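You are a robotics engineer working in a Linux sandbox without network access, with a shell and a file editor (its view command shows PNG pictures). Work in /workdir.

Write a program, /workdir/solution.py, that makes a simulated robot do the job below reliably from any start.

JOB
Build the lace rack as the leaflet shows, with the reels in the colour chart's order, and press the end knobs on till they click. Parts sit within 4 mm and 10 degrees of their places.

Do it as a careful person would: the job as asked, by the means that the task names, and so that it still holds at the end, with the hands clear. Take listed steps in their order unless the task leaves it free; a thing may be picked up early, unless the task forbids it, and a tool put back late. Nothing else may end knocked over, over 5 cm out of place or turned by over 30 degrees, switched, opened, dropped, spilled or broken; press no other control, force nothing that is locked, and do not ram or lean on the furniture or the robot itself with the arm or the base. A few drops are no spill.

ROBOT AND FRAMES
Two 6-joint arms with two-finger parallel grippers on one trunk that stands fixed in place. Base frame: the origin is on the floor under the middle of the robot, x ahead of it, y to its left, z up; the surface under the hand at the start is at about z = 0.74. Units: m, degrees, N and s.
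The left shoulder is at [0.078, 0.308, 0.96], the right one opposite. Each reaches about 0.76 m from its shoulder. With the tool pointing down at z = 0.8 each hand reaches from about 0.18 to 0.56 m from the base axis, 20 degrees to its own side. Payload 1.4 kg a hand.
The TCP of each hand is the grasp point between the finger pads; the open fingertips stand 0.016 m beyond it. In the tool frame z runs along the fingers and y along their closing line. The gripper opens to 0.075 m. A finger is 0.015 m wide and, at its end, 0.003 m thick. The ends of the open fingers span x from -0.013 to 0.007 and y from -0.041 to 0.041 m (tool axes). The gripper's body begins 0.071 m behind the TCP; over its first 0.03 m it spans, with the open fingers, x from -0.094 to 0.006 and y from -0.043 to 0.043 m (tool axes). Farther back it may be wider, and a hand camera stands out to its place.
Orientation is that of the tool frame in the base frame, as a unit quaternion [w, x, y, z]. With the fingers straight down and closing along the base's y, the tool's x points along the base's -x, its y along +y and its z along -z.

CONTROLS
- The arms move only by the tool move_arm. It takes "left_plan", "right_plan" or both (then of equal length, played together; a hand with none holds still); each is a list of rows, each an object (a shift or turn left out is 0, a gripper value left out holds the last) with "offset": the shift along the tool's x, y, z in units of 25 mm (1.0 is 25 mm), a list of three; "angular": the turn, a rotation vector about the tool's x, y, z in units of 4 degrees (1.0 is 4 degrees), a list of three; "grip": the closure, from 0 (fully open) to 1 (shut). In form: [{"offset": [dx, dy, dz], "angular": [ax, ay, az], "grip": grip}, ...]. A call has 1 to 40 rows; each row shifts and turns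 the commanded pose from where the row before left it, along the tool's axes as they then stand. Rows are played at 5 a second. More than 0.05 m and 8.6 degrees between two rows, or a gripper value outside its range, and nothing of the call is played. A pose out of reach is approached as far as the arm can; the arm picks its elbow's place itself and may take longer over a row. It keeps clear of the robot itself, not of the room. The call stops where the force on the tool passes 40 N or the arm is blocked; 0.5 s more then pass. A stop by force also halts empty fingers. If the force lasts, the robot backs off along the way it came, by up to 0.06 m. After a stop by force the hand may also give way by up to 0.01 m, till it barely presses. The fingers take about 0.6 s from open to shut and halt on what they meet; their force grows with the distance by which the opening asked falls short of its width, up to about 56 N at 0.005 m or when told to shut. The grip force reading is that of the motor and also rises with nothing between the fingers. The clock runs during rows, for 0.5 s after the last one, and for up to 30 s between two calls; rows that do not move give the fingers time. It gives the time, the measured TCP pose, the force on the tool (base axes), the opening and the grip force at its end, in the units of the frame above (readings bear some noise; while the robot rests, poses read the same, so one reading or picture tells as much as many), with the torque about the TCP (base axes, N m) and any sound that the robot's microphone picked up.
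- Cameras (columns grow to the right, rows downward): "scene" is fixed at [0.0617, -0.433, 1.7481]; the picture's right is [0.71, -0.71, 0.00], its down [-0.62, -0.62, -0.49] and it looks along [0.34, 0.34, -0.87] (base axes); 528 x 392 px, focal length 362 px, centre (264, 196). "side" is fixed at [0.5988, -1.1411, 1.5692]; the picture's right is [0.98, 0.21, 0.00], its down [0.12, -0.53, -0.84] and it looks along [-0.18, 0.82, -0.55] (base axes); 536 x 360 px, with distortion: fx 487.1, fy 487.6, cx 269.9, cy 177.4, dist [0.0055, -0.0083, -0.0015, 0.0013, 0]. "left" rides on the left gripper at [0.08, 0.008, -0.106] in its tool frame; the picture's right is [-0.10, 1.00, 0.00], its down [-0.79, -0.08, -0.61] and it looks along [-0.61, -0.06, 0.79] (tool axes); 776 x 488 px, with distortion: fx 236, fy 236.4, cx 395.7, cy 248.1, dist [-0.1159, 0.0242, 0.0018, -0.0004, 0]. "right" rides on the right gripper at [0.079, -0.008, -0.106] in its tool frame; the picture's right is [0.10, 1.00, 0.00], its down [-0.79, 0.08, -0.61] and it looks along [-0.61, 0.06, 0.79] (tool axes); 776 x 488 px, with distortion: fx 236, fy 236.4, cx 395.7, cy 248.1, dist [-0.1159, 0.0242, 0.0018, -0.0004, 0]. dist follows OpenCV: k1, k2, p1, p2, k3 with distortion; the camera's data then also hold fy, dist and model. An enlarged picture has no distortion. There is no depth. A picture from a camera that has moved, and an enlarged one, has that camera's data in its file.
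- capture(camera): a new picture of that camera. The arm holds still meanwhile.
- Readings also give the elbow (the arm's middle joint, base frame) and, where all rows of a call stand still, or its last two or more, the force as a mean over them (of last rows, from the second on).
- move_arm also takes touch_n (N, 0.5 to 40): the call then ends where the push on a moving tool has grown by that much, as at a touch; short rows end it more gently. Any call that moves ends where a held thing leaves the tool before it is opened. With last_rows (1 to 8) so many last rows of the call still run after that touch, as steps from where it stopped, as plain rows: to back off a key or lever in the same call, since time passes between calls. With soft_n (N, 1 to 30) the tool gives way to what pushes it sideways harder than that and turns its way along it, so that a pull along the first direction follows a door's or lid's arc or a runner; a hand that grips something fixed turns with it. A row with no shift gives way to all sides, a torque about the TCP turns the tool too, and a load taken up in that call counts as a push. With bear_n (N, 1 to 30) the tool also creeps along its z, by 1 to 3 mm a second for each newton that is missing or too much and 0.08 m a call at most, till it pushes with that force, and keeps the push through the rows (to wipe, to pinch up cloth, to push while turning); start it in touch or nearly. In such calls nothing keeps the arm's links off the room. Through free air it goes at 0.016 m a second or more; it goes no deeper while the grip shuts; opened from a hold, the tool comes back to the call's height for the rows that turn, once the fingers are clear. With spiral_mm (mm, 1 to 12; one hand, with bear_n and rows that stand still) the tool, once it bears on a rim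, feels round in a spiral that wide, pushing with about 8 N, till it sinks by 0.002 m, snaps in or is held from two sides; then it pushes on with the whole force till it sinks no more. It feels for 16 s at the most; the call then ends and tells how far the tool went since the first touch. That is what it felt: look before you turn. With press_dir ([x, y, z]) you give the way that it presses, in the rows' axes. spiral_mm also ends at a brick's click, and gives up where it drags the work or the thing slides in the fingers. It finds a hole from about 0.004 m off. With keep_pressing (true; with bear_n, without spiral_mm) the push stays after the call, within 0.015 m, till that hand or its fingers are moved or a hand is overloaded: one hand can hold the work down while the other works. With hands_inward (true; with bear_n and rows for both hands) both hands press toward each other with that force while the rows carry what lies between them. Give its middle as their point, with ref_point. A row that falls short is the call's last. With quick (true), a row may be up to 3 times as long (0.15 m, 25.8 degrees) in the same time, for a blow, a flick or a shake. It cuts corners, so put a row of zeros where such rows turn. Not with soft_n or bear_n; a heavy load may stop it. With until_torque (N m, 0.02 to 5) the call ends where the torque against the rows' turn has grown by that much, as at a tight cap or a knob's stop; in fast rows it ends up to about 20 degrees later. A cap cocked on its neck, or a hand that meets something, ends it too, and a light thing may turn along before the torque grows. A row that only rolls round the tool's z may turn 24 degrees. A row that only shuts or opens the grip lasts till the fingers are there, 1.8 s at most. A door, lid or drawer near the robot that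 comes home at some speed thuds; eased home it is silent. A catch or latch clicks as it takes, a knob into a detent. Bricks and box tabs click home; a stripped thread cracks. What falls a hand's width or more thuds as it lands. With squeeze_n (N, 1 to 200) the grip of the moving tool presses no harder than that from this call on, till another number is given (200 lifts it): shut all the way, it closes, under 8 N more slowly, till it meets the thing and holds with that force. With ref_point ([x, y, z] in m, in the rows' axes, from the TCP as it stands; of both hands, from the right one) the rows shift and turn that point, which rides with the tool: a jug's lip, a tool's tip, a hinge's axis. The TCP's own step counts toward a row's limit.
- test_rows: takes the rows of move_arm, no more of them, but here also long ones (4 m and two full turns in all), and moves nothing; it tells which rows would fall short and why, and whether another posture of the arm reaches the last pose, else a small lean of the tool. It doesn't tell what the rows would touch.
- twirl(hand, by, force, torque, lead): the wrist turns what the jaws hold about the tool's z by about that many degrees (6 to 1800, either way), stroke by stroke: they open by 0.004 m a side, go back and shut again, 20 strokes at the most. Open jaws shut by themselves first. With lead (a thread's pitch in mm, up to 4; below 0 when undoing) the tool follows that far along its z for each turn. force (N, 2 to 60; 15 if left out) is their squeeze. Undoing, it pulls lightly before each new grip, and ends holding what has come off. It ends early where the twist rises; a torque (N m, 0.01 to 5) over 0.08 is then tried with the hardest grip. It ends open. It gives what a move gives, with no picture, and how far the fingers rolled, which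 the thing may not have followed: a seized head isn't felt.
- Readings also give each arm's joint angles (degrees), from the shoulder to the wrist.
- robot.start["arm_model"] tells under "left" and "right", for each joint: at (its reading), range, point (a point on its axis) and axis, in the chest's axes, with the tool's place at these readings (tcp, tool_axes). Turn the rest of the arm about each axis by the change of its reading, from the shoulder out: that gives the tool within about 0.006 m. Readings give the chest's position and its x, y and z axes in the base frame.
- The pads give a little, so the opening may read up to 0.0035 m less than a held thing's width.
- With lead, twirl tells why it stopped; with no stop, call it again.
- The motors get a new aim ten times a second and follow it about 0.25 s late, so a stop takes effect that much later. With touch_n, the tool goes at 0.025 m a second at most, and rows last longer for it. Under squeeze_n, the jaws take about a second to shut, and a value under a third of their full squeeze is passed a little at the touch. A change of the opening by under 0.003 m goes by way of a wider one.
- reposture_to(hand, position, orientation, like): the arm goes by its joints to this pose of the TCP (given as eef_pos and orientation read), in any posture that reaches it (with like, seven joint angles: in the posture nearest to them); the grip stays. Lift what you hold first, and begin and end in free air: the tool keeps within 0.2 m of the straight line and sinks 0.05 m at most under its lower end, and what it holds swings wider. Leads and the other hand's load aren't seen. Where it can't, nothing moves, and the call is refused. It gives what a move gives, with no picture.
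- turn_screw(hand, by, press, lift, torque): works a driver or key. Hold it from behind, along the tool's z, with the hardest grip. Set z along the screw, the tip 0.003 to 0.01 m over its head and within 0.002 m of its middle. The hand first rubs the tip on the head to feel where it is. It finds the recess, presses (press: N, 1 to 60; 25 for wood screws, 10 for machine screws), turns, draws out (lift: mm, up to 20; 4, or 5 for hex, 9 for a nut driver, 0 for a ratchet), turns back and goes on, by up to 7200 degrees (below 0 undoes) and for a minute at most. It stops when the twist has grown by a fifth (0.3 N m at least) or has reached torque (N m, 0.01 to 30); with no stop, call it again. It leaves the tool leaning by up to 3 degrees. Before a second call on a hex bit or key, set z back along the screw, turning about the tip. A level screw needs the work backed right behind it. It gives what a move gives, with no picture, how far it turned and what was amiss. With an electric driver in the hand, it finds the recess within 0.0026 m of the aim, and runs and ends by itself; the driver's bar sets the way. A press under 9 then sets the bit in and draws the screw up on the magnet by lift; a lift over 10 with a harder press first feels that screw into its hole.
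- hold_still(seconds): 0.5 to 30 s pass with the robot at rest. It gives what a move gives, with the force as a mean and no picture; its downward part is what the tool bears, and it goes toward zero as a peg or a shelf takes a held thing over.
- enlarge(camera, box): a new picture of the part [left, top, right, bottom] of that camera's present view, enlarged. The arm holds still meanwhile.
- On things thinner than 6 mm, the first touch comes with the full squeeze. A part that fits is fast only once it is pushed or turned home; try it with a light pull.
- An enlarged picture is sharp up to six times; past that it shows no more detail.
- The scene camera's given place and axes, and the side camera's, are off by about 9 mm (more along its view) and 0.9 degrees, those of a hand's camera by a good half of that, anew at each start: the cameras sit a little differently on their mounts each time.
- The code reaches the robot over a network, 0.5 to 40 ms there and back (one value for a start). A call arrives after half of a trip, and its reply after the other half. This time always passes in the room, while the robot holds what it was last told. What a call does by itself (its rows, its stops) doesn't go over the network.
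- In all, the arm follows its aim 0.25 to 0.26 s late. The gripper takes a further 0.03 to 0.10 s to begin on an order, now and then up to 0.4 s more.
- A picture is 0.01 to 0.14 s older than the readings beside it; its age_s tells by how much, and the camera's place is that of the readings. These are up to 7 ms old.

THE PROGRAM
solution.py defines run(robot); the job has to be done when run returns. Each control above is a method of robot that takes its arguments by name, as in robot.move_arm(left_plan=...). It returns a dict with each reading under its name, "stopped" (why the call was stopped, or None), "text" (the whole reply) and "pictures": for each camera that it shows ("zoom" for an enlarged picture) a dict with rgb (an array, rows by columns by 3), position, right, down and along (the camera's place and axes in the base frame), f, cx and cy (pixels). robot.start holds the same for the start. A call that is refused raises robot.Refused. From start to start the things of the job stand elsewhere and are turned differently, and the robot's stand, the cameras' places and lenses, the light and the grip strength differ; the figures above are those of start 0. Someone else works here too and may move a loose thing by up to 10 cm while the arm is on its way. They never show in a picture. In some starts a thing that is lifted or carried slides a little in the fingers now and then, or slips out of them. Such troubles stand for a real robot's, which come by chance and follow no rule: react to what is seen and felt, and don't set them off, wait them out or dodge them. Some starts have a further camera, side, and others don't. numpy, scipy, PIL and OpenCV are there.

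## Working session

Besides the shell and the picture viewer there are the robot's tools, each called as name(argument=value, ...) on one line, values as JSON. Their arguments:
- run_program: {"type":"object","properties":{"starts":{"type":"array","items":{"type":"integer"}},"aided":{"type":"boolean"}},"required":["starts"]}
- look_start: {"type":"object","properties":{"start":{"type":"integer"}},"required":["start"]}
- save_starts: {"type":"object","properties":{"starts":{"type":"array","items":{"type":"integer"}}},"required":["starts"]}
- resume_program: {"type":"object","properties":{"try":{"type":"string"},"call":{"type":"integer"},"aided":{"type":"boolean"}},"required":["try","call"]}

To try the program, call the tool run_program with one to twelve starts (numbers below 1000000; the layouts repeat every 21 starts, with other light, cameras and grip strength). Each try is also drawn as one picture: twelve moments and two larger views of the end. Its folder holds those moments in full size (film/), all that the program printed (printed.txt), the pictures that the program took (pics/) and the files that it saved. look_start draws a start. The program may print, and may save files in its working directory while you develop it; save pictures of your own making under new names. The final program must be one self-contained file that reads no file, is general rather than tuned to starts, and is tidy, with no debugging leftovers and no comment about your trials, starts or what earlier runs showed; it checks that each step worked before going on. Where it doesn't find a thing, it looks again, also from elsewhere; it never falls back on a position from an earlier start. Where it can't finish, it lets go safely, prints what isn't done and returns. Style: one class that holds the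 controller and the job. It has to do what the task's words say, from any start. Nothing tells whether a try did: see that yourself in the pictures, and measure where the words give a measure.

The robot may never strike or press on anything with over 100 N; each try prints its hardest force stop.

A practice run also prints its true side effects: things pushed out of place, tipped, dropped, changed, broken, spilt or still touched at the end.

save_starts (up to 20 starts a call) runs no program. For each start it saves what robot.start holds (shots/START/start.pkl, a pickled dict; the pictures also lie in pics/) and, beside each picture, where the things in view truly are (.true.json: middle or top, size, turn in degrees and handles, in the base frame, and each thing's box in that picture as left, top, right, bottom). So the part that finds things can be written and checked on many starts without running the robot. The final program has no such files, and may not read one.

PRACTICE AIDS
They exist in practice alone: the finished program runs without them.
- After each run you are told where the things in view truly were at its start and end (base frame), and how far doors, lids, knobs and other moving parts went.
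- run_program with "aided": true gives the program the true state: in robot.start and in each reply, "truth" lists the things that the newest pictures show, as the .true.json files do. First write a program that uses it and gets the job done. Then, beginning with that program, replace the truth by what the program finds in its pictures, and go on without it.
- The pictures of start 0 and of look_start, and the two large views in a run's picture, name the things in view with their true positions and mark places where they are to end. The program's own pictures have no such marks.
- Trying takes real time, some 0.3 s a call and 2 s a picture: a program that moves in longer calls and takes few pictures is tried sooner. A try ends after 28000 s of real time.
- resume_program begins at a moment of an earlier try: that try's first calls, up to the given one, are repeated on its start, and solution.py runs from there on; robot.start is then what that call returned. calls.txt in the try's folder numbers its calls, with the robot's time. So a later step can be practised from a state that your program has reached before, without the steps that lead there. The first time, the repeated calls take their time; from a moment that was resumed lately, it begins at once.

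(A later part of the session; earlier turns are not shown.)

```bash
cd /workdir; ls -la . dev dev/src runs; wc -l dev/src/*.py
```

```text
.:
total 36
drwxr-xr-x  7 agent agent 4096 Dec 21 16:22 .
drwxr-xr-x 22 root  root  4096 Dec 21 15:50 ..
drwxr-xr-x  4 agent agent 4096 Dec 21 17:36 dev
drwxr-xr-x  2 agent agent 4096 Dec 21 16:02 pics
drwxr-xr-x 34 agent agent 4096 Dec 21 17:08 runs
drwxr-xr-x 22 agent agent 4096 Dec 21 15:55 shots
-rw-r--r--  1 agent agent  578 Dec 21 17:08 solution.py
drwxr-xr-x  3 agent agent 4096 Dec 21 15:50 start0

dev:
total 244
drwxr-xr-x 4 agent agent  4096 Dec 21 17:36 .
drwxr-xr-x 7 agent agent  4096 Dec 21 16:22 ..
drwxr-xr-x 2 agent agent  4096 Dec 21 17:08 __pycache__
-rw-r--r-- 1 agent agent   127 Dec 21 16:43 build.py
-rw-r--r-- 1 agent agent  1298 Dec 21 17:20 cal.py
-rw-r--r-- 1 agent agent   965 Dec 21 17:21 cal2.py
-rw-r--r-- 1 agent agent  1520 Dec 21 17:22 cal3.py
-rw-r--r-- 1 agent agent  1804 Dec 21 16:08 cam.py
-rw-r--r-- 1 agent agent  5600 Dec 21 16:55 dbg.py
-rw-r--r-- 1 agent agent  5338 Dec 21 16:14 edge.py
-rw-r--r-- 1 agent agent  1616 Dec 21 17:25 f1.py
-rw-r--r-- 1 agent agent  1296 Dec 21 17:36 f2.py
-rw-r--r-- 1 agent agent 61058 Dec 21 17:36 job.py
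-rw-r--r-- 1 agent agent  1180 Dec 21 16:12 kin.py
-rw-r--r-- 1 agent agent   953 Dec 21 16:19 kin2.py
-rw-r--r-- 1 agent agent  2692 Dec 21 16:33 lib0.py
-rw-r--r-- 1 agent agent  1122 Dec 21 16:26 lib1.py
-rw-r--r-- 1 agent agent   807 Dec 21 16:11 m1.py
-rw-r--r-- 1 agent agent  1759 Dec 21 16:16 m10.py
-rw-r--r-- 1 agent agent  2682 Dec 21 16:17 m11.py
-rw-r--r-- 1 agent agent  1948 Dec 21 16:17 m12.py
-rw-r--r-- 1 agent agent   384 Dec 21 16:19 m13.py
-rw-r--r-- 1 agent agent   989 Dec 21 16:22 m14.py
-rw-r--r-- 1 agent agent   525 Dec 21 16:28 m15.py
-rw-r--r-- 1 agent agent   697 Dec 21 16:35 m16.py
-rw-r--r-- 1 agent agent   665 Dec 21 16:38 m17.py
-rw-r--r-- 1 agent agent   697 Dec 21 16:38 m18.py
-rw-r--r-- 1 agent agent   937 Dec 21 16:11 m2.py
-rw-r--r-- 1 agent agent   680 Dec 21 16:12 m3.py
-rw-r--r-- 1 agent agent   223 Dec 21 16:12 m4.py
-rw-r--r-- 1 agent agent  1578 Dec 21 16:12 m5.py
-rw-r--r-- 1 agent agent   788 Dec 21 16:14 m6.py
-rw-r--r-- 1 agent agent   506 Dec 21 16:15 m7.py
-rw-r--r-- 1 agent agent   435 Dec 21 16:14 m8.py
-rw-r--r-- 1 agent agent  1725 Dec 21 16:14 m9.py
-rw-r--r-- 1 agent agent  1410 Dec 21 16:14 mods.py
-rw-r--r-- 1 agent agent   915 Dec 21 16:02 mont.py
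-rw-r--r-- 1 agent agent  1309 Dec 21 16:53 r1.py
-rw-r--r-- 1 agent agent   940 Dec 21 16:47 r2.py
-rw-r--r-- 1 agent agent   820 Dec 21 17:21 r3.py
-rw-r--r-- 1 agent agent   598 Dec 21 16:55 rch.py
drwxr-xr-x 2 agent agent  4096 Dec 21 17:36 src
-rw-r--r-- 1 agent agent   344 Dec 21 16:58 sv.py
-rw-r--r-- 1 agent agent  5862 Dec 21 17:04 t1.py

dev/src:
total 76
drwxr-xr-x 2 agent agent  4096 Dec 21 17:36 .
drwxr-xr-x 4 agent agent  4096 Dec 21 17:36 ..
-rw-r--r-- 1 agent agent 27304 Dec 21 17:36 10_geom.py
-rw-r--r-- 1 agent agent  9902 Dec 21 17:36 20_belief.py
-rw-r--r-- 1 agent agent  6126 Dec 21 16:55 30_motion.py
-rw-r--r-- 1 agent agent  6768 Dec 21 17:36 40_find.py
-rw-r--r-- 1 agent agent 10958 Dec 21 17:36 50_job.py

runs:
total 136
drwxr-xr-x 34 agent agent 4096 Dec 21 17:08 .
drwxr-xr-x  7 agent agent 4096 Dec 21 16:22 ..
drwxr-xr-x  4 agent agent 4096 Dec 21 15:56 002_start0
drwxr-xr-x  4 agent agent 4096 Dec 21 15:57 003_start0
drwxr-xr-x  4 agent agent 4096 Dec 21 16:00 004_start3
drwxr-xr-x  4 agent agent 4096 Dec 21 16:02 005_start3
drwxr-xr-x  4 agent agent 4096 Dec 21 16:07 006_start19
drwxr-xr-x  4 agent agent 4096 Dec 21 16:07 006_start2
drwxr-xr-x  4 agent agent 4096 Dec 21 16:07 006_start3
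drwxr-xr-x  4 agent agent 4096 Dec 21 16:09 007_start3
drwxr-xr-x  4 agent agent 4096 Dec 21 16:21 008_start12
drwxr-xr-x  4 agent agent 4096 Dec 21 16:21 008_start3
drwxr-xr-x  4 agent agent 4096 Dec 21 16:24 009_start12
drwxr-xr-x  4 agent agent 4096 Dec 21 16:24 009_start3
drwxr-xr-x  4 agent agent 4096 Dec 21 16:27 010_start2
drwxr-xr-x  4 agent agent 4096 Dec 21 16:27 010_start7
drwxr-xr-x  4 agent agent 4096 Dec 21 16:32 011_start3
drwxr-xr-x  4 agent agent 4096 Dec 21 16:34 012_start3
drwxr-xr-x  4 agent agent 4096 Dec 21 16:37 013_start12
drwxr-xr-x  4 agent agent 4096 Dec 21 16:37 013_start3
drwxr-xr-x  5 agent agent 4096 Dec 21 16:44 014_start0
drwxr-xr-x  5 agent agent 4096 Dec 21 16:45 014_start1
drwxr-xr-x  5 agent agent 4096 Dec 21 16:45 014_start10
drwxr-xr-x  5 agent agent 4096 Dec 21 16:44 014_start12
drwxr-xr-x  5 agent agent 4096 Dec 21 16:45 014_start19
drwxr-xr-x  5 agent agent 4096 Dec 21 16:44 014_start4
drwxr-xr-x  5 agent agent 4096 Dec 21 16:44 014_start7
drwxr-xr-x  5 agent agent 4096 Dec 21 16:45 014_start9
drwxr-xr-x  5 agent agent 4096 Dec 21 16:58 015_start3
drwxr-xr-x  5 agent agent 4096 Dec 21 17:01 016_start3
drwxr-xr-x  5 agent agent 4096 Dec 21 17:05 017_start3
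drwxr-xr-x  5 agent agent 4096 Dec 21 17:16 018_start24
drwxr-xr-x  5 agent agent 4096 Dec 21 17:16 018_start3
drwxr-xr-x  5 agent agent 4096 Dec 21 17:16 018_start45
  528 dev/src/10_geom.py
  186 dev/src/20_belief.py
  114 dev/src/30_motion.py
  133 dev/src/40_find.py
  207 dev/src/50_job.py
 1168 total
```

```bash
cd /workdir; cat dev/src/10_geom.py
```

```text
"""Builds the lace rack with two soft arms and their hand cameras.

One Kalman filter holds the errors of the arms and cameras and the pose of every part. Parts are found
by colour and measured by fitting their edges. Each part is measured against its place, in one picture,
just before it goes in, and is looked at again afterwards.

The rack's own axes: x runs along the rods to their tips, y toward the high step, z up.
"""
from contextlib import contextmanager
from functools import lru_cache
from types import SimpleNamespace

import cv2
import numpy as np
from scipy.optimize import linear_sum_assignment
from scipy.sparse import coo_matrix
from scipy.sparse.csgraph import dijkstra
from scipy.spatial import ConvexHull

MM, DEG = 0.001, np.pi / 180
X, Y, Z = np.eye(3)
inv, norm = np.linalg.inv, np.linalg.norm
TABLE = 0.74

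# The rack, as the leaflet and the colour chart show it: rods from low to high, reels from the upright out.
CHART = (('red', 'orange', 'yellow', 'green'), ('teal', 'blue', 'purple', 'pink'), ('black', 'white', 'brown', 'grey'))
REELS = [colour for row in CHART for colour in row]
RODS = ['low rod', 'middle rod', 'high rod']
KNOBS = ['first knob', 'second knob', 'third knob']
PLATE, WALL, SLOT = 12 * MM, 34 * MM, -47.7 * MM
HOLES = np.array([[0, -75, 68], [0, 0, 103], [0, 75, 138]]) * MM
CRADLES = np.array([(x, y, 36) for x in (-82.5, -27.5, 27.5, 82.5) for y in (-90, 0, 90)]) * MM
BOARD_HALF, ROD_HALF, HEAD, REEL_HALF, KNOB_HALF = np.array([14, 65.5, 17, 9, 12]) * MM

# Colours beside the table's: log red / green, log blue / green, log brightness.
TINTS = {'slate': (-0.07, 0.12, -1.0), 'walnut': (0.24, -0.15, -0.75), 'oak': (0.19, -0.2, -0.65),
         'brass': (0.18, -0.55, -0.4), 'red': (0.74, 0.05, -0.8), 'orange': (0.5, -0.34, -0.42),
         'yellow': (0.13, -0.83, -0.38), 'green': (-0.48, -0.22, -0.8), 'teal': (-0.67, 0.15, -0.67),
         'blue': (-0.27, 0.6, -0.75), 'purple': (0.25, 0.62, -0.74), 'pink': (0.44, 0.31, -0.3),
         'black': (-0.04, 0.06, -1.06), 'white': (-0.02, 0.09, 0.11), 'brown': (0.24, -0.13, -0.95),
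         'grey': (-0.03, 0.09, -0.29)}
FINISH = {'base': ['slate', 'walnut'], 'upright': ['oak'], **dict.fromkeys(RODS, ['brass']),
          **dict.fromkeys(KNOBS, ['walnut']), **{reel: [reel] for reel in REELS},
          'reels': [reel for reel in REELS if reel != 'brown']}

# The arms: each joint's axis and the link that follows it, its range, stiffness and lag from friction.
SIDE, OTHER = {'left': 1, 'right': -1}, {'left': 'right', 'right': 'left'}
AXES = (Z, Y, Y, Y, X, Z)
LINKS = np.array([[20, 0, 0], [0, 0, 264], [-60, 0, 245], [0, 0, 74], [0, 0, 166.3], [44, 0, 0]]) * MM
LOWEST, HIGHEST = np.array([[-100, -60, 24, -84, -84, -114], [100, 110, 160, 84, 84, 114]]) * DEG
STIFFNESS = np.array([80, 80, 80, 10, 10, 10.])
LAG = np.array([0.28, 0.72, 0.5, 0.42, 0.45, 0.31]) * DEG
OPEN = 75 * MM


class Trouble(Exception):
    """A step did not work."""


# ---------------------------------------------------------------- poses and kinematics

def unit(v):
    return v / np.maximum(norm(v, axis=-1, keepdims=True), 1e-12)


def pose(place=(0, 0, 0), turn=(0, 0, 0)):
    """The 4 x 4 pose with this place and this rotation vector or matrix."""
    turn = np.asarray(turn, float)
    out = np.eye(4)
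    out[:3, :3] = turn if turn.ndim == 2 else cv2.Rodrigues(turn)[0]
    out[:3, 3] = place
    return out


def spin(axis, degrees):
    return pose(turn=axis * degrees * DEG)


def nudge(step):
    return pose(step[:3], step[3:])


def gap(a, b):
    """The shift and turn, in a's axes, that take pose a to pose b."""
    step = inv(a) @ b
    return np.r_[step[:3, 3], cv2.Rodrigues(step[:3, :3])[0].ravel()]


def apply(frame, points):
    return points @ frame[:3, :3].T + frame[:3, 3]


def skew(v):
    return np.array([[0, -v[2], v[1]], [v[2], 0, -v[0]], [-v[1], v[0], 0]])


def seen_from(child):
    """The matrix that turns a small motion of a frame into that of a child fixed in it."""
    back = child[:3, :3].T
    out = np.zeros((6, 6))
    out[:3, :3] = out[3:, 3:] = back
    out[:3, 3:] = -back @ skew(child[:3, 3])
    return out


def heading(frame):
    """The direction of a frame's x axis on the table, in degrees."""
    return np.arctan2(frame[1, 0], frame[0, 0]) / DEG


def downward(place, yaw=0, tilt=0):
    """The tool pointing down, and by tilt toward the direction yaw, with its camera trailing."""
    return pose(place) @ spin(Z, yaw) @ spin(Y, 180 - tilt)


def spread(shift, turn):
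    """Standard deviations of a pose, given in mm and degrees."""
    return np.r_[np.broadcast_to(shift, 3) * MM, np.broadcast_to(turn, 3) * DEG]


def forward(hand, joints):
    """The tool's pose, and how it moves in its own axes with each joint."""
    turn, place = np.eye(3), np.array([0.06, 0.3 * SIDE[hand], 0.96])
    axes, pivots = np.zeros((2, 6, 3))
    for i in range(6):
        axes[i], pivots[i] = turn @ AXES[i], place
        turn = turn @ cv2.Rodrigues(AXES[i] * joints[i])[0]
        place = place + turn @ LINKS[i]
    return pose(place, turn), np.c_[np.cross(axes, place - pivots) @ turn, axes @ turn].T


def inverse(hand, tool):
    """The joint angles for a tool pose; the elbow comes out straight where the pose is too far."""
    x, y, z = apply(tool, -LINKS[4] - LINKS[5]) - [0.06, 0.3 * SIDE[hand], 0.96]
    azimuth = np.arctan2(y, x)
    turn = cv2.Rodrigues(-Z * azimuth)[0] @ tool[:3, :3]
    pitch = np.arctan2(-turn[0, 2], -turn[2, 2]) + np.pi
    out, up = np.hypot(x, y) - LINKS[0, 0] - LINKS[3, 2] * np.sin(pitch), z - LINKS[3, 2] * np.cos(pitch)
    upper, fore = norm(LINKS[1]), norm(LINKS[2])
    bend = np.arccos(np.clip((out ** 2 + up ** 2 - upper ** 2 - fore ** 2) / (2 * upper * fore), -1, 1))
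    shoulder = np.arctan2(out, up) - np.arctan2(fore * np.sin(bend), upper + fore * np.cos(bend))
    elbow = bend + np.arctan2(-LINKS[2, 0], LINKS[2, 2])
    return np.array([azimuth, shoulder, elbow, pitch - shoulder - elbow,
                     -np.arcsin(np.clip(turn[1, 2], -1, 1)), np.arctan2(turn[1, 0], turn[1, 1])])


def leeway(joints):
    """The degrees left to the nearest end of a joint's range."""
    return np.minimum(joints - LOWEST, HIGHEST - joints).min() / DEG


def eased(count):
    """Fractions of a way that start and end gently."""
    return np.sin(np.arange(1, count + 1) / count * np.pi / 2) ** 2


# ---------------------------------------------------------------- shapes (sizes in mm)
# An edge sample is a row: place, tangent, the normals of its two faces, 1 if it only shows as an outline,
# and the number of its edge.
# A solid is a convex body, given by its planes.

def straight(a, b, one, other, count, outline=1):
    a, b = np.asarray(a, float), np.asarray(b, float)
    along = (np.arange(count)[:, None] + 0.5) / count
    return np.c_[(a + along * (b - a)) * MM, np.tile(np.r_[unit(b - a), unit(one), unit(other), outline], (count, 1))]


def circle(x, radius, one, other, count=24, outline=1, at=(0, 0, 0)):
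    """A ring round the x axis; the faces' normals are given as (axial, radial)."""
    angle = np.arange(count) * 2 * np.pi / count
    out = np.c_[0 * angle, np.cos(angle), np.sin(angle)]
    faces = [unit(axial * X + radial * out) for axial, radial in (one, other)]
    return np.c_[(x * X + radius * out) * MM + at, np.cross(X, out), faces[0], faces[1], np.full(count, outline)]


def flanks(start, end, radius, count, eye):
    """The two outlines of a cylinder round the x axis."""
    distance = max(np.hypot(eye[1], eye[2]) / MM, 1e-6)
    angles = np.arctan2(eye[2], eye[1]) + np.array([1, -1]) * np.arccos(min(radius / distance, 1))
    rows = []
    for angle in angles:
        out = np.array([0, np.cos(angle), np.sin(angle)])
        face = unit(eye) if distance > 1.2 * radius else -unit(eye)
        rows.append(straight(start * X + radius * out, end * X + radius * out, face, face, count, 0))
    return rows


def solid(points):
    planes = np.unique(ConvexHull(np.asarray(points) * MM).equations.round(5), axis=0)
    return np.resize(planes, (18, 4))


def moved(solids, frame):
    """The solids of a body that stands at this pose."""
    return solids @ inv(frame)


def box(xs, ys, zs):
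    return solid([(x, y, z) for x in xs for y in ys for z in zs])


def drum(start, end, radius):
    angles = np.arange(12) * np.pi / 6
    return solid([(x, radius * np.cos(a), radius * np.sin(a)) for x in (start, end) for a in angles])


def lattice(xs, ys, zs):
    return np.stack(np.meshgrid(xs, ys, zs, indexing='ij'), -1).reshape(-1, 3) * MM


def hoops(xs, radius, count=8):
    return np.vstack([circle(x, radius, (1, 0), (1, 0), count)[:, :3] for x in xs])


def numbered(edges, first=0):
    return np.vstack([np.c_[edge, np.full(len(edge), first + i)] for i, edge in enumerate(edges)] + [np.zeros((0, 14))])


def shape(edges, solids, skin, cylinders=(), weight=0.0, middle=(0, 0, 0)):
    """A part's model: edge samples, solids, points on its skin, cylinders, weight in N, centre of mass."""
    return SimpleNamespace(edges=numbered(edges), solids=np.array(solids), skin=skin, cylinders=cylinders,
                           weight=weight, middle=np.array(middle) * MM)


def base_shape():
    slot, edges, solids = SLOT / MM, [], [box((-92.5, 92.5), (-128, 128), (0, 12))]
    for side in (1, -1):
        for out, along, half, length, count in ((side * X, Y, 92.5, 124, 24), (side * Y, X, 128, 88, 18)):
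            for inset, z, one, other in ((2, 12, Z, Z + out), (0, 10, Z + out, out), (0, 2, out, out - Z),
                                         (2, 0, out - Z, -Z)):
                mid = out * (half - inset) + z * Z
                edges.append(straight(mid - length * along, mid + length * along, one, other, count))
        out, end = side * X, side * Y
        for half, z, one, other, outline, length in ((26.2, 34, out, Z, 1, 124), (26.2, 12, out, out, 0, 124),
                                                     (14.5, 32, Z - out, -out, 1, 112),
                                                     (16.5, 34, Z, Z - out, 1, 112)):
            x = slot + side * half
            edges.append(straight((x, -length, z), (x, length, z), one, other, 20, outline))
        edges += [straight((slot - 26, side * 125, 34), (slot + 26, side * 125, 34), end, Z, 6),
                  straight((slot - 26, side * 125, 12), (slot + 26, side * 125, 12), end, end, 6, 0),
                  straight((slot - 14, side * 113.5, 32), (slot + 14, side * 113.5, 32), Z - end, -end, 4)]
        edges += [straight((slot + side * 26.2, k * 125, 12), (slot + side * 26.2, k * 125, 34), out, k * Y, 4)
                  for k in (1, -1)]
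        solids += [box((slot + side * 14.5, slot + side * 26.2), (-125, 125), (0, 34)),
                   box((slot - 15, slot + 15), (side * 113.5, side * 125), (0, 34))]
    rim = np.vstack([lattice((-92.5, 92.5), np.linspace(-128, 128, 14), [0]),
                     lattice(np.linspace(-74, 74, 9), (-128, 128), [0])])
    return shape(edges, solids, rim)


def upright_shape():
    def corner(y, z, start):
        return [(y + 20 * np.cos(a), z + 20 * np.sin(a)) for a in np.linspace(start, start - 90, 4) * DEG]

    outline = ([(-112.5, 0)] + corner(-92.5, 78, 180) + [(-37.5, 98)] + corner(-17.5, 113, 180) + [(37.5, 133)]
               + corner(57.5, 148, 180) + corner(92.5, 148, 90) + [(112.5, 0), (-112.5, 0)])
    edges = []
    for side in (1, -1):
        for (y0, z0), (y1, z1) in zip(outline, outline[1:]):
            edges.append(straight((side * 14, y0, z0), (side * 14, y1, z1), side * X, np.array([0, z0 - z1, y1 - y0]),
                                  int(np.hypot(y1 - y0, z1 - z0) / 7) + 1))
        edges += [circle(side * 14, 5.5, (side, 0), (side, 0), 16, 0, hole) for hole in HOLES]
    steps = ([(-112.5, 0), (-37.5, 0), (-37.5, 98)] + corner(-92.5, 78, 180),
             [(-37.5, 0), (37.5, 0), (37.5, 133)] + corner(-17.5, 113, 180),
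             [(37.5, 0), (112.5, 0)] + corner(57.5, 148, 180) + corner(92.5, 148, 90))
    solids = [solid([(x, y, z) for x in (-14, 14) for y, z in step]) for step in steps]
    return shape(edges, solids, lattice((-14, 14), np.linspace(-112.5, 112.5, 12), (0, 45, 90)), (), 4.3, (0, 13, 70))


def turned(profile, count, creases=()):
    """The rings and cylinders of a turned part, from the corners (x, radius) of its profile."""
    faces = [(-1, 0)] + [(r0 - r1, x1 - x0) for (x0, r0), (x1, r1) in zip(profile, profile[1:])] + [(1, 0)]
    rings = [circle(x, r, faces[i], faces[i + 1], count, i not in creases) for i, (x, r) in enumerate(profile)]
    return rings, [(x0, x1, r0, int((x1 - x0) / 5) + 4) for (x0, r0), (x1, r1) in zip(profile, profile[1:])
                   if r0 == r1 and x1 - x0 > 3]


def rod_shape():
    edges, cylinders = turned([(-65.5, 7.9), (-63.5, 9.9), (-49.5, 9.9), (-48.5, 8.9), (-48.5, 4), (63.7, 4), (65.5, 2.5)], 20)
    return shape(edges[:4] + edges[5:], [drum(-65.5, -48.5, 10), drum(-48.5, 65.5, 4)],
                 np.vstack([hoops((-65, -49), 10), hoops(np.linspace(-40, 65, 8), 4, 4)]), cylinders, 0.9, (-26, 0, 0))


def reel_shape():
    edges, cylinders = turned([(-9, 29), (-7.8, 29), (-7.8, 27.6), (7.8, 27.6), (7.8, 29), (9, 29)], 40)
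    for side in (1, -1):
        face = (side, 0)
        edges += [circle(side * 9, 13.5, face, face, 20, 0), circle(side * 9, 7, face, (0, -1), 16)]
    return shape(edges[:2] + edges[4:], [drum(-9, 9, 27)], hoops((-9, 9), 29, 12), cylinders, 0.3)


def reels_shape():
    """All reels as they stand in their tray."""
    one = reel_shape()
    return shape([circle(x, 29, (x, 0), (0, 1), 20, 1, cradle) for cradle in CRADLES for x in (-9, 9)],
                 [moved(one.solids[0], pose(cradle)) for cradle in CRADLES], np.vstack([one.skin + at for at in CRADLES]))


def knob_shape():
    edges, cylinders = turned([(-12, 7.5), (-8.4, 11.4), (12, 11.4)], 28, [0])
    return shape(edges, [drum(-10, 12, 11)], hoops((-12, 12), 11.4), cylinders, 0.1)


@lru_cache(maxsize=64)
def finger_shape(width):
    """The fingers' outline as their own camera sees it, with the solids of the whole gripper."""
    edges, solids, skin, face = [], [box((-96, 7), (-62, 62), (-300, -59))], [], X - Z
    inner = ((16, -12, 3), (-11, -30, 7.7), (-38, -47, 19.5), (-66, -90, 28))
    for side in (1, -1):
        def at(x, y, z):
            return x, side * (width / MM / 2 + y), z

        for a, b, count in (((6, 1.3, 16), (6, 3.2, 16), 4), ((6, 3.2, 14.5), (6.2, 7.7, -10.6), 12),
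                            ((6.2, 7.7, -10.6), (6, 20.5, -40), 16), ((-12.2, 1.2, 14), (-23, 1.2, 0), 6),
                            ((-23, 1.2, 0), (-32.2, 1.2, -15), 8), ((-32.2, 1.2, -15), (-44.3, 1.5, -35), 10)):
            edges.append(straight(at(*a), at(*b), face, face, count, 0))
        for pair in zip(inner, inner[1:]):
            solids.append(solid([at(x, y, z) for z, far, thick in pair for x in (6, far) for y in (0, thick)]))
        for z in np.linspace(16, -66, 10):
            far, thick = (np.interp(-z, [-row[0] for row in inner], [row[k] for row in inner]) for k in (1, 2))
            skin += [at(x, y, z) for x in np.linspace(6, far, 4) for y in (0, thick)]
    body = lattice(np.linspace(-94, 6, 6), np.linspace(-43, 43, 5), (-71, -101))
    camera = np.vstack([lattice((66, 94), (-20, 0, 20), (-120, -92)), lattice((25, 45), [0], [-104])])
    wrist = hoops((-190, -150, -120), 52, 10)[:, [1, 2, 0]] - LINKS[5]
    return shape(edges, solids, np.vstack([np.array(skin) * MM, body, camera, wrist]))


SHAPES = {'base': base_shape(), 'upright': upright_shape(), 'reels': reels_shape(), **dict.fromkeys(RODS, rod_shape()),
          **dict.fromkeys(REELS, reel_shape()), **dict.fromkeys(KNOBS, knob_shape())}


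def distance(points, solids):
    """How far each point lies outside the nearest solid, at the least."""
    return (solids[..., :3] @ points.T + solids[..., 3:]).max(1).min(0)


def hidden(points, eye, solids):
    """Which points have a solid between them and the eye."""
    start = solids[..., :3] @ points.T + solids[..., 3:]
    rate = (solids[..., :3] @ eye + solids[..., 3])[..., None] - start
    cut = -start / np.where(np.abs(rate) < 1e-12, 1e-12, rate)
    enter, leave = np.where(rate < 0, cut, 0).max(1), np.where(rate < 0, 1, cut).min(1)
    return (np.minimum(leave, 1) > np.maximum(enter, 0)).any(0)


# ---------------------------------------------------------------- pictures

def project(view, points):
    """The pixels of points in the camera's axes; points out of the view go to (-1, -1)."""
    depth = np.maximum(points[..., 2], 0.01)
    x, y = points[..., 0] / depth, points[..., 1] / depth
    k1, k2, p1, p2, k3 = view.dist
    square = np.minimum(x * x + y * y, 6)
    gain = 1 + square * (k1 + square * (k2 + square * k3))
    u = view.fx * (x * gain + 2 * p1 * x * y + p2 * (square + 2 * x * x)) + view.cx
    v = view.fy * (y * gain + 2 * p2 * x * y + p1 * (square + 2 * y * y)) + view.cy
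    height, width = view.rgb.shape[:2]
    inside = (points[..., 2] > 0.02) & (square < 5) & (u > 2) & (u < width - 3) & (v > 2) & (v < height - 3)
    return np.where(inside[..., None], np.stack([u, v], -1), -1)


def steps_across(view, pixels, normals, reach):
    """For each pixel the four strongest colour steps along its normal: their offsets and weights."""
    stride = 2.0 ** max(-1, np.ceil(np.log2(reach / 24)))
    if stride not in view.blurred:
        view.blurred[stride] = cv2.GaussianBlur(np.sqrt(view.rgb.astype(np.float32) + 8), (0, 0), max(0.7, stride))
    offsets = np.arange(-reach - 2 * stride, reach + 2.1 * stride, stride)
    across = pixels[:, None] + offsets[:, None] * normals[:, None]
    profile = 0
    for aside in (-3 * stride, 0, 3 * stride):
        grid = (across + aside * (normals[:, None, ::-1] * [1, -1])).astype(np.float32)
        profile = profile + cv2.remap(view.blurred[stride], grid[..., 0], grid[..., 1], cv2.INTER_LINEAR,
                                      borderMode=cv2.BORDER_REPLICATE) / 3
    slope = norm(profile[:, 4:] - profile[:, :-4], axis=2) / 2
    peaks = np.where((slope[:, 1:-1] > slope[:, :-2]) & (slope[:, 1:-1] >= slope[:, 2:]), slope[:, 1:-1], 0)
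    rows, best = np.arange(len(pixels))[:, None], np.argsort(-peaks, 1)[:, :4]
    before, top, after = (slope[rows, best + k] for k in range(3))
    fine = np.clip(0.5 * (before - after) / np.minimum(before - 2 * top + after, -1e-6), -0.5, 0.5)
    strength = peaks[rows, best]
    weights = strength ** 2 / (strength ** 2 + 0.15 ** 2) * np.sqrt(strength / (strength[:, :1] + 1e-6))
    return offsets[best + 3] + stride * fine, weights


def fit_steps(rates, offsets, weights, centre, start, widths):
    """Robust least squares: rates @ z meets one offset of each row, with z a unit normal about centre."""
    z = start
    for width in widths:
        likely = weights * np.exp(-0.5 * ((offsets - (rates @ z)[:, None]) / width) ** 2)
        share = likely / (likely.sum(1, keepdims=True) + 0.1) / (2 * width) ** 2
        information = rates.T @ (rates * share.sum(1)[:, None])
        z = np.linalg.solve(information + np.eye(len(z)), rates.T @ (share * offsets).sum(1) + centre)
    return SimpleNamespace(z=z, information=information, support=likely.max(1),
                           score=likely.max(1).sum() - 0.5 * np.sum((z - centre) ** 2))


def fit_edges(view, model, placed, prior, solids, rng):
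    """Moves a model, placed in the camera's axes with this covariance, onto the picture's edges."""
    root, z, reach = np.linalg.cholesky(prior), np.zeros(6), None
    own = model.solids + [0, 0, 0, 0.7 * MM]
    while True:
        frame = placed @ nudge(root @ z)
        eye = inv(frame)[:3, 3]
        edges = np.vstack([model.edges, numbered([e for each in model.cylinders for e in flanks(*each, eye)], 1000)])
        sight = eye - edges[:, :3]
        one, other = (edges[:, 6:9] * sight).sum(1) > 0, (edges[:, 9:12] * sight).sum(1) > 0
        edges = edges[(one | other) & ((edges[:, 12] == 0) | (one != other))]
        points = apply(frame, edges[:, :3])
        pixels, ahead = project(view, points), project(view, points + 1e-5 * edges[:, 3:6] @ frame[:3, :3].T)
        shown = (pixels[:, 0] > 0) & (ahead[:, 0] > 0)
        if solids is not None:
            shown &= ~hidden(edges[:, :3], eye, own) & ~hidden(points, np.zeros(3), solids)
        if shown.sum() < 10:
            return None
        edges, points, pixels = edges[shown], points[shown], pixels[shown]
        normals = unit(ahead[shown] - pixels)[:, ::-1] * [1, -1]
        pull = np.stack([((project(view, points + 1e-6 * axis) - pixels) * normals).sum(1) * 1e6
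                         for axis in frame[:3, :3].T], 1).clip(-1e5, 1e5)
        rates = np.c_[pull, np.cross(edges[:, :3], pull)] @ root
        finest = max(0.6, 0.15 * MM * view.fx / np.median(points[:, 2]))
        starts = [np.zeros(6)]
        if reach is None:
            reach = np.clip(3 * np.percentile(norm(rates, axis=1), 80), 8 * finest, 90)
            trials = rng.normal(size=(500, 6)) * rng.uniform(0.3, 1.4, (500, 1))
            offsets, weights = steps_across(view, pixels, normals, reach)
            misses = offsets[::2] - (trials @ rates[::2].T)[..., None]
            starts += list(trials[np.argsort(-(weights[::2] / (1 + (8 * misses / reach) ** 2)).max(2).sum(1))[:6]])
        else:
            offsets, weights = steps_across(view, pixels, normals, reach)
        widths = np.geomspace(max(reach / 5, 1.4 * finest), max(reach / 16, finest), 7)
        fit = max((fit_steps(rates, offsets, weights, -z, start, widths) for start in starts), key=lambda f: f.score)
        if reach <= 4 * finest:
            break
        z, reach = z + fit.z, max(reach / 2.5, 4 * finest)
    # Each edge may lie a little off the model as a whole, so that thin parts tell little about their distance.
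    slack = (edges[:, 13:] == np.unique(edges[:, 13])) * (0.15 * MM * view.fx / points[:, 2:])
    none = np.zeros(slack.shape[1])
    fit = fit_steps(np.c_[rates, slack], offsets, weights, np.r_[-z, none], np.r_[fit.z, none], [finest] * 3)
    z, both, back = z + fit.z[:6], fit.information, inv(root)
    information = both[:6, :6] - both[:6, 6:] @ np.linalg.solve(both[6:, 6:] + np.eye(len(none)), both[6:, :6])
    return SimpleNamespace(pose=placed @ nudge(root @ z), information=back.T @ information @ back, pull=back.T @ z,
                           surprise=norm(z), support=fit.support.mean(), count=len(pixels), pixels=pixels,
                           supports=fit.support, slack=(edges[:, 13], slack @ fit.z[6:] * points[:, 2] / view.fx / MM))


def tints(rgb):
    logs = np.log(rgb.astype(np.float32) + 4)
    return np.stack([logs[..., 0] - logs[..., 1], logs[..., 2] - logs[..., 1], logs.mean(-1)], -1)


def likeness(seen, colours):
    """How surely each pixel has one of these colours rather than the table's, from 0 to 1."""
    alike = 0
    for colour in colours:
        tint = np.array(TINTS[colour], np.float32)
        play = 0.05 + 0.22 * norm(tint[:2])
        alike = np.maximum(alike, np.exp(-0.5 * np.square((seen - tint) / np.float32([play, play, 0.3])).sum(-1)))
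    table = np.exp(-0.5 * np.square((seen - np.float32([0, 0, -0.15])) / np.float32([0.04, 0.04, 0.3])).sum(-1))
    return alike / (alike + table + 0.1)


def on_table(spot):
    """The pose of a spot (x, y, yaw) on the table."""
    return pose((spot[0], spot[1], TABLE), Z * spot[2])


def rests(name):
    """The ways in which a part may lie, the one in which it is laid out first."""
    if name in RODS:
        return [pose(24 * MM * Z), pose(7 * MM * Z) @ spin(Y, 3)]
    if name in REELS:
        return [pose(34 * MM * Z), pose(REEL_HALF * Z) @ spin(Y, 90)]
    if name in KNOBS:
        return [pose(KNOB_HALF * Z) @ spin(Y, angle) for angle in (90, 0)]
    return [np.eye(4)]


def likely_spots(name, rest, views, count, rng):
    """The spots at which a part's silhouette best covers its colour in the views, with their scores."""
    solids, corners = moved(SHAPES[name].solids, rest), apply(rest, SHAPES[name].edges[:, :3])
    size = np.ptp(corners, axis=0).max()
    margin = np.clip(size / 12, 8 * MM, 18 * MM)
    cloud = rng.uniform(corners.min(0) - margin, corners.max(0) + margin, (6000, 3))
    depth = distance(cloud, solids)
    probes = np.stack([cloud[depth < -MM][:48], cloud[(depth > margin / 3) & (depth < margin)][:48]], 1).reshape(-1, 3)
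    eyes = [[0.35 * np.array([np.cos(a) * np.cos(e), np.sin(a) * np.cos(e), np.sin(e)])
             for e in np.arange(5, 90, 10) * DEG] for a in np.arange(0, 360, 15) * DEG]
    covered = np.array([[hidden(3 * probes - 2 * eye, eye, solids) for eye in row] for row in eyes])
    maps = [np.where(view.free, likeness(view.tints, FINISH[name]), -1) for view in views]

    def sample(view, chart, points):
        pixels = np.rint(project(view, apply(inv(view.camera), points))).astype(int)
        return np.where(pixels[..., 0] > 0, chart[pixels[..., 1], pixels[..., 0]], -1)

    def score(spots, used):
        place, turn = np.c_[spots[:, :2], np.full(len(spots), TABLE)], np.exp(1j * spots[:, 2:])
        flat = turn * (probes[:used, 0] + 1j * probes[:used, 1])
        points = place[:, None] + np.stack([flat.real, flat.imag, 0 * flat.real + probes[:used, 2]], -1)
        sums = np.zeros((4, len(spots)))
        for view, chart in zip(views, maps):
            eye = view.camera[:3, 3] - place
            around = np.rint((np.arctan2(eye[:, 1], eye[:, 0]) - spots[:, 2]) / (15 * DEG)).astype(int) % 24
            inside = covered[around, (np.arcsin(unit(eye)[:, 2]) / (10 * DEG)).astype(int).clip(0, 8), :used]
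            values = sample(view, chart, points)
            inside, outside = inside & (values >= 0), ~inside & (values >= 0)
            sums += np.array([(values * inside).sum(1), inside.sum(1), (values * outside).sum(1), outside.sum(1)]) * (
                0.4 / norm(eye, axis=1)) ** 2
        return sums[0] / (sums[1] + 0.1 * used) - (sums[2] + 0.01 * used) / (sums[3] + 0.03 * used)

    grid = lattice(np.arange(120, 780, 4), np.arange(-720, 780, 4), [TABLE / MM + corners[:, 2].mean() / MM])
    middle = np.mean([np.maximum(sample(view, chart, grid), 0) for view, chart in zip(views, maps)], 0)
    best = np.argsort(-middle * rng.uniform(0.4, 1, len(grid)))[:min(1500, (middle > 0.4 / len(views)).sum())]
    yaws = np.arange(0, 360, 360 if abs(rest[2, 0]) > 0.9 else 6 if size > 0.1 else 20) * DEG
    spots = np.c_[np.repeat(grid[best, :2], len(yaws), 0), np.tile(yaws, len(best))]
    for used, kept in ((12, 8000), (32, 2500), (96, 1000)):
        spots = spots[np.argsort(-score(spots, used))[:kept]]
    found = []
    while len(spots) and len(found) < count:
        spot, scale = spots[0], np.array([margin, margin, 3 * margin / size]) / 2
        for shrink in (1, 0.5, 0.25):
            near = np.vstack([spot, spot + rng.normal(size=(80, 3)) * scale * shrink])
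            scores = score(near, 96)
            spot = near[np.argmax(scores)]
        found.append((scores.max(), spot))
        other_way = np.cos(spots[:, 2] - spots[0, 2]) < 0.7 if size > 0.1 else False
        spots = spots[(norm(spots[:, :2] - spots[0, :2], axis=1) > max(size / 4, 25 * MM)) | other_way]
    return sorted(found, key=lambda pair: -pair[0])
```

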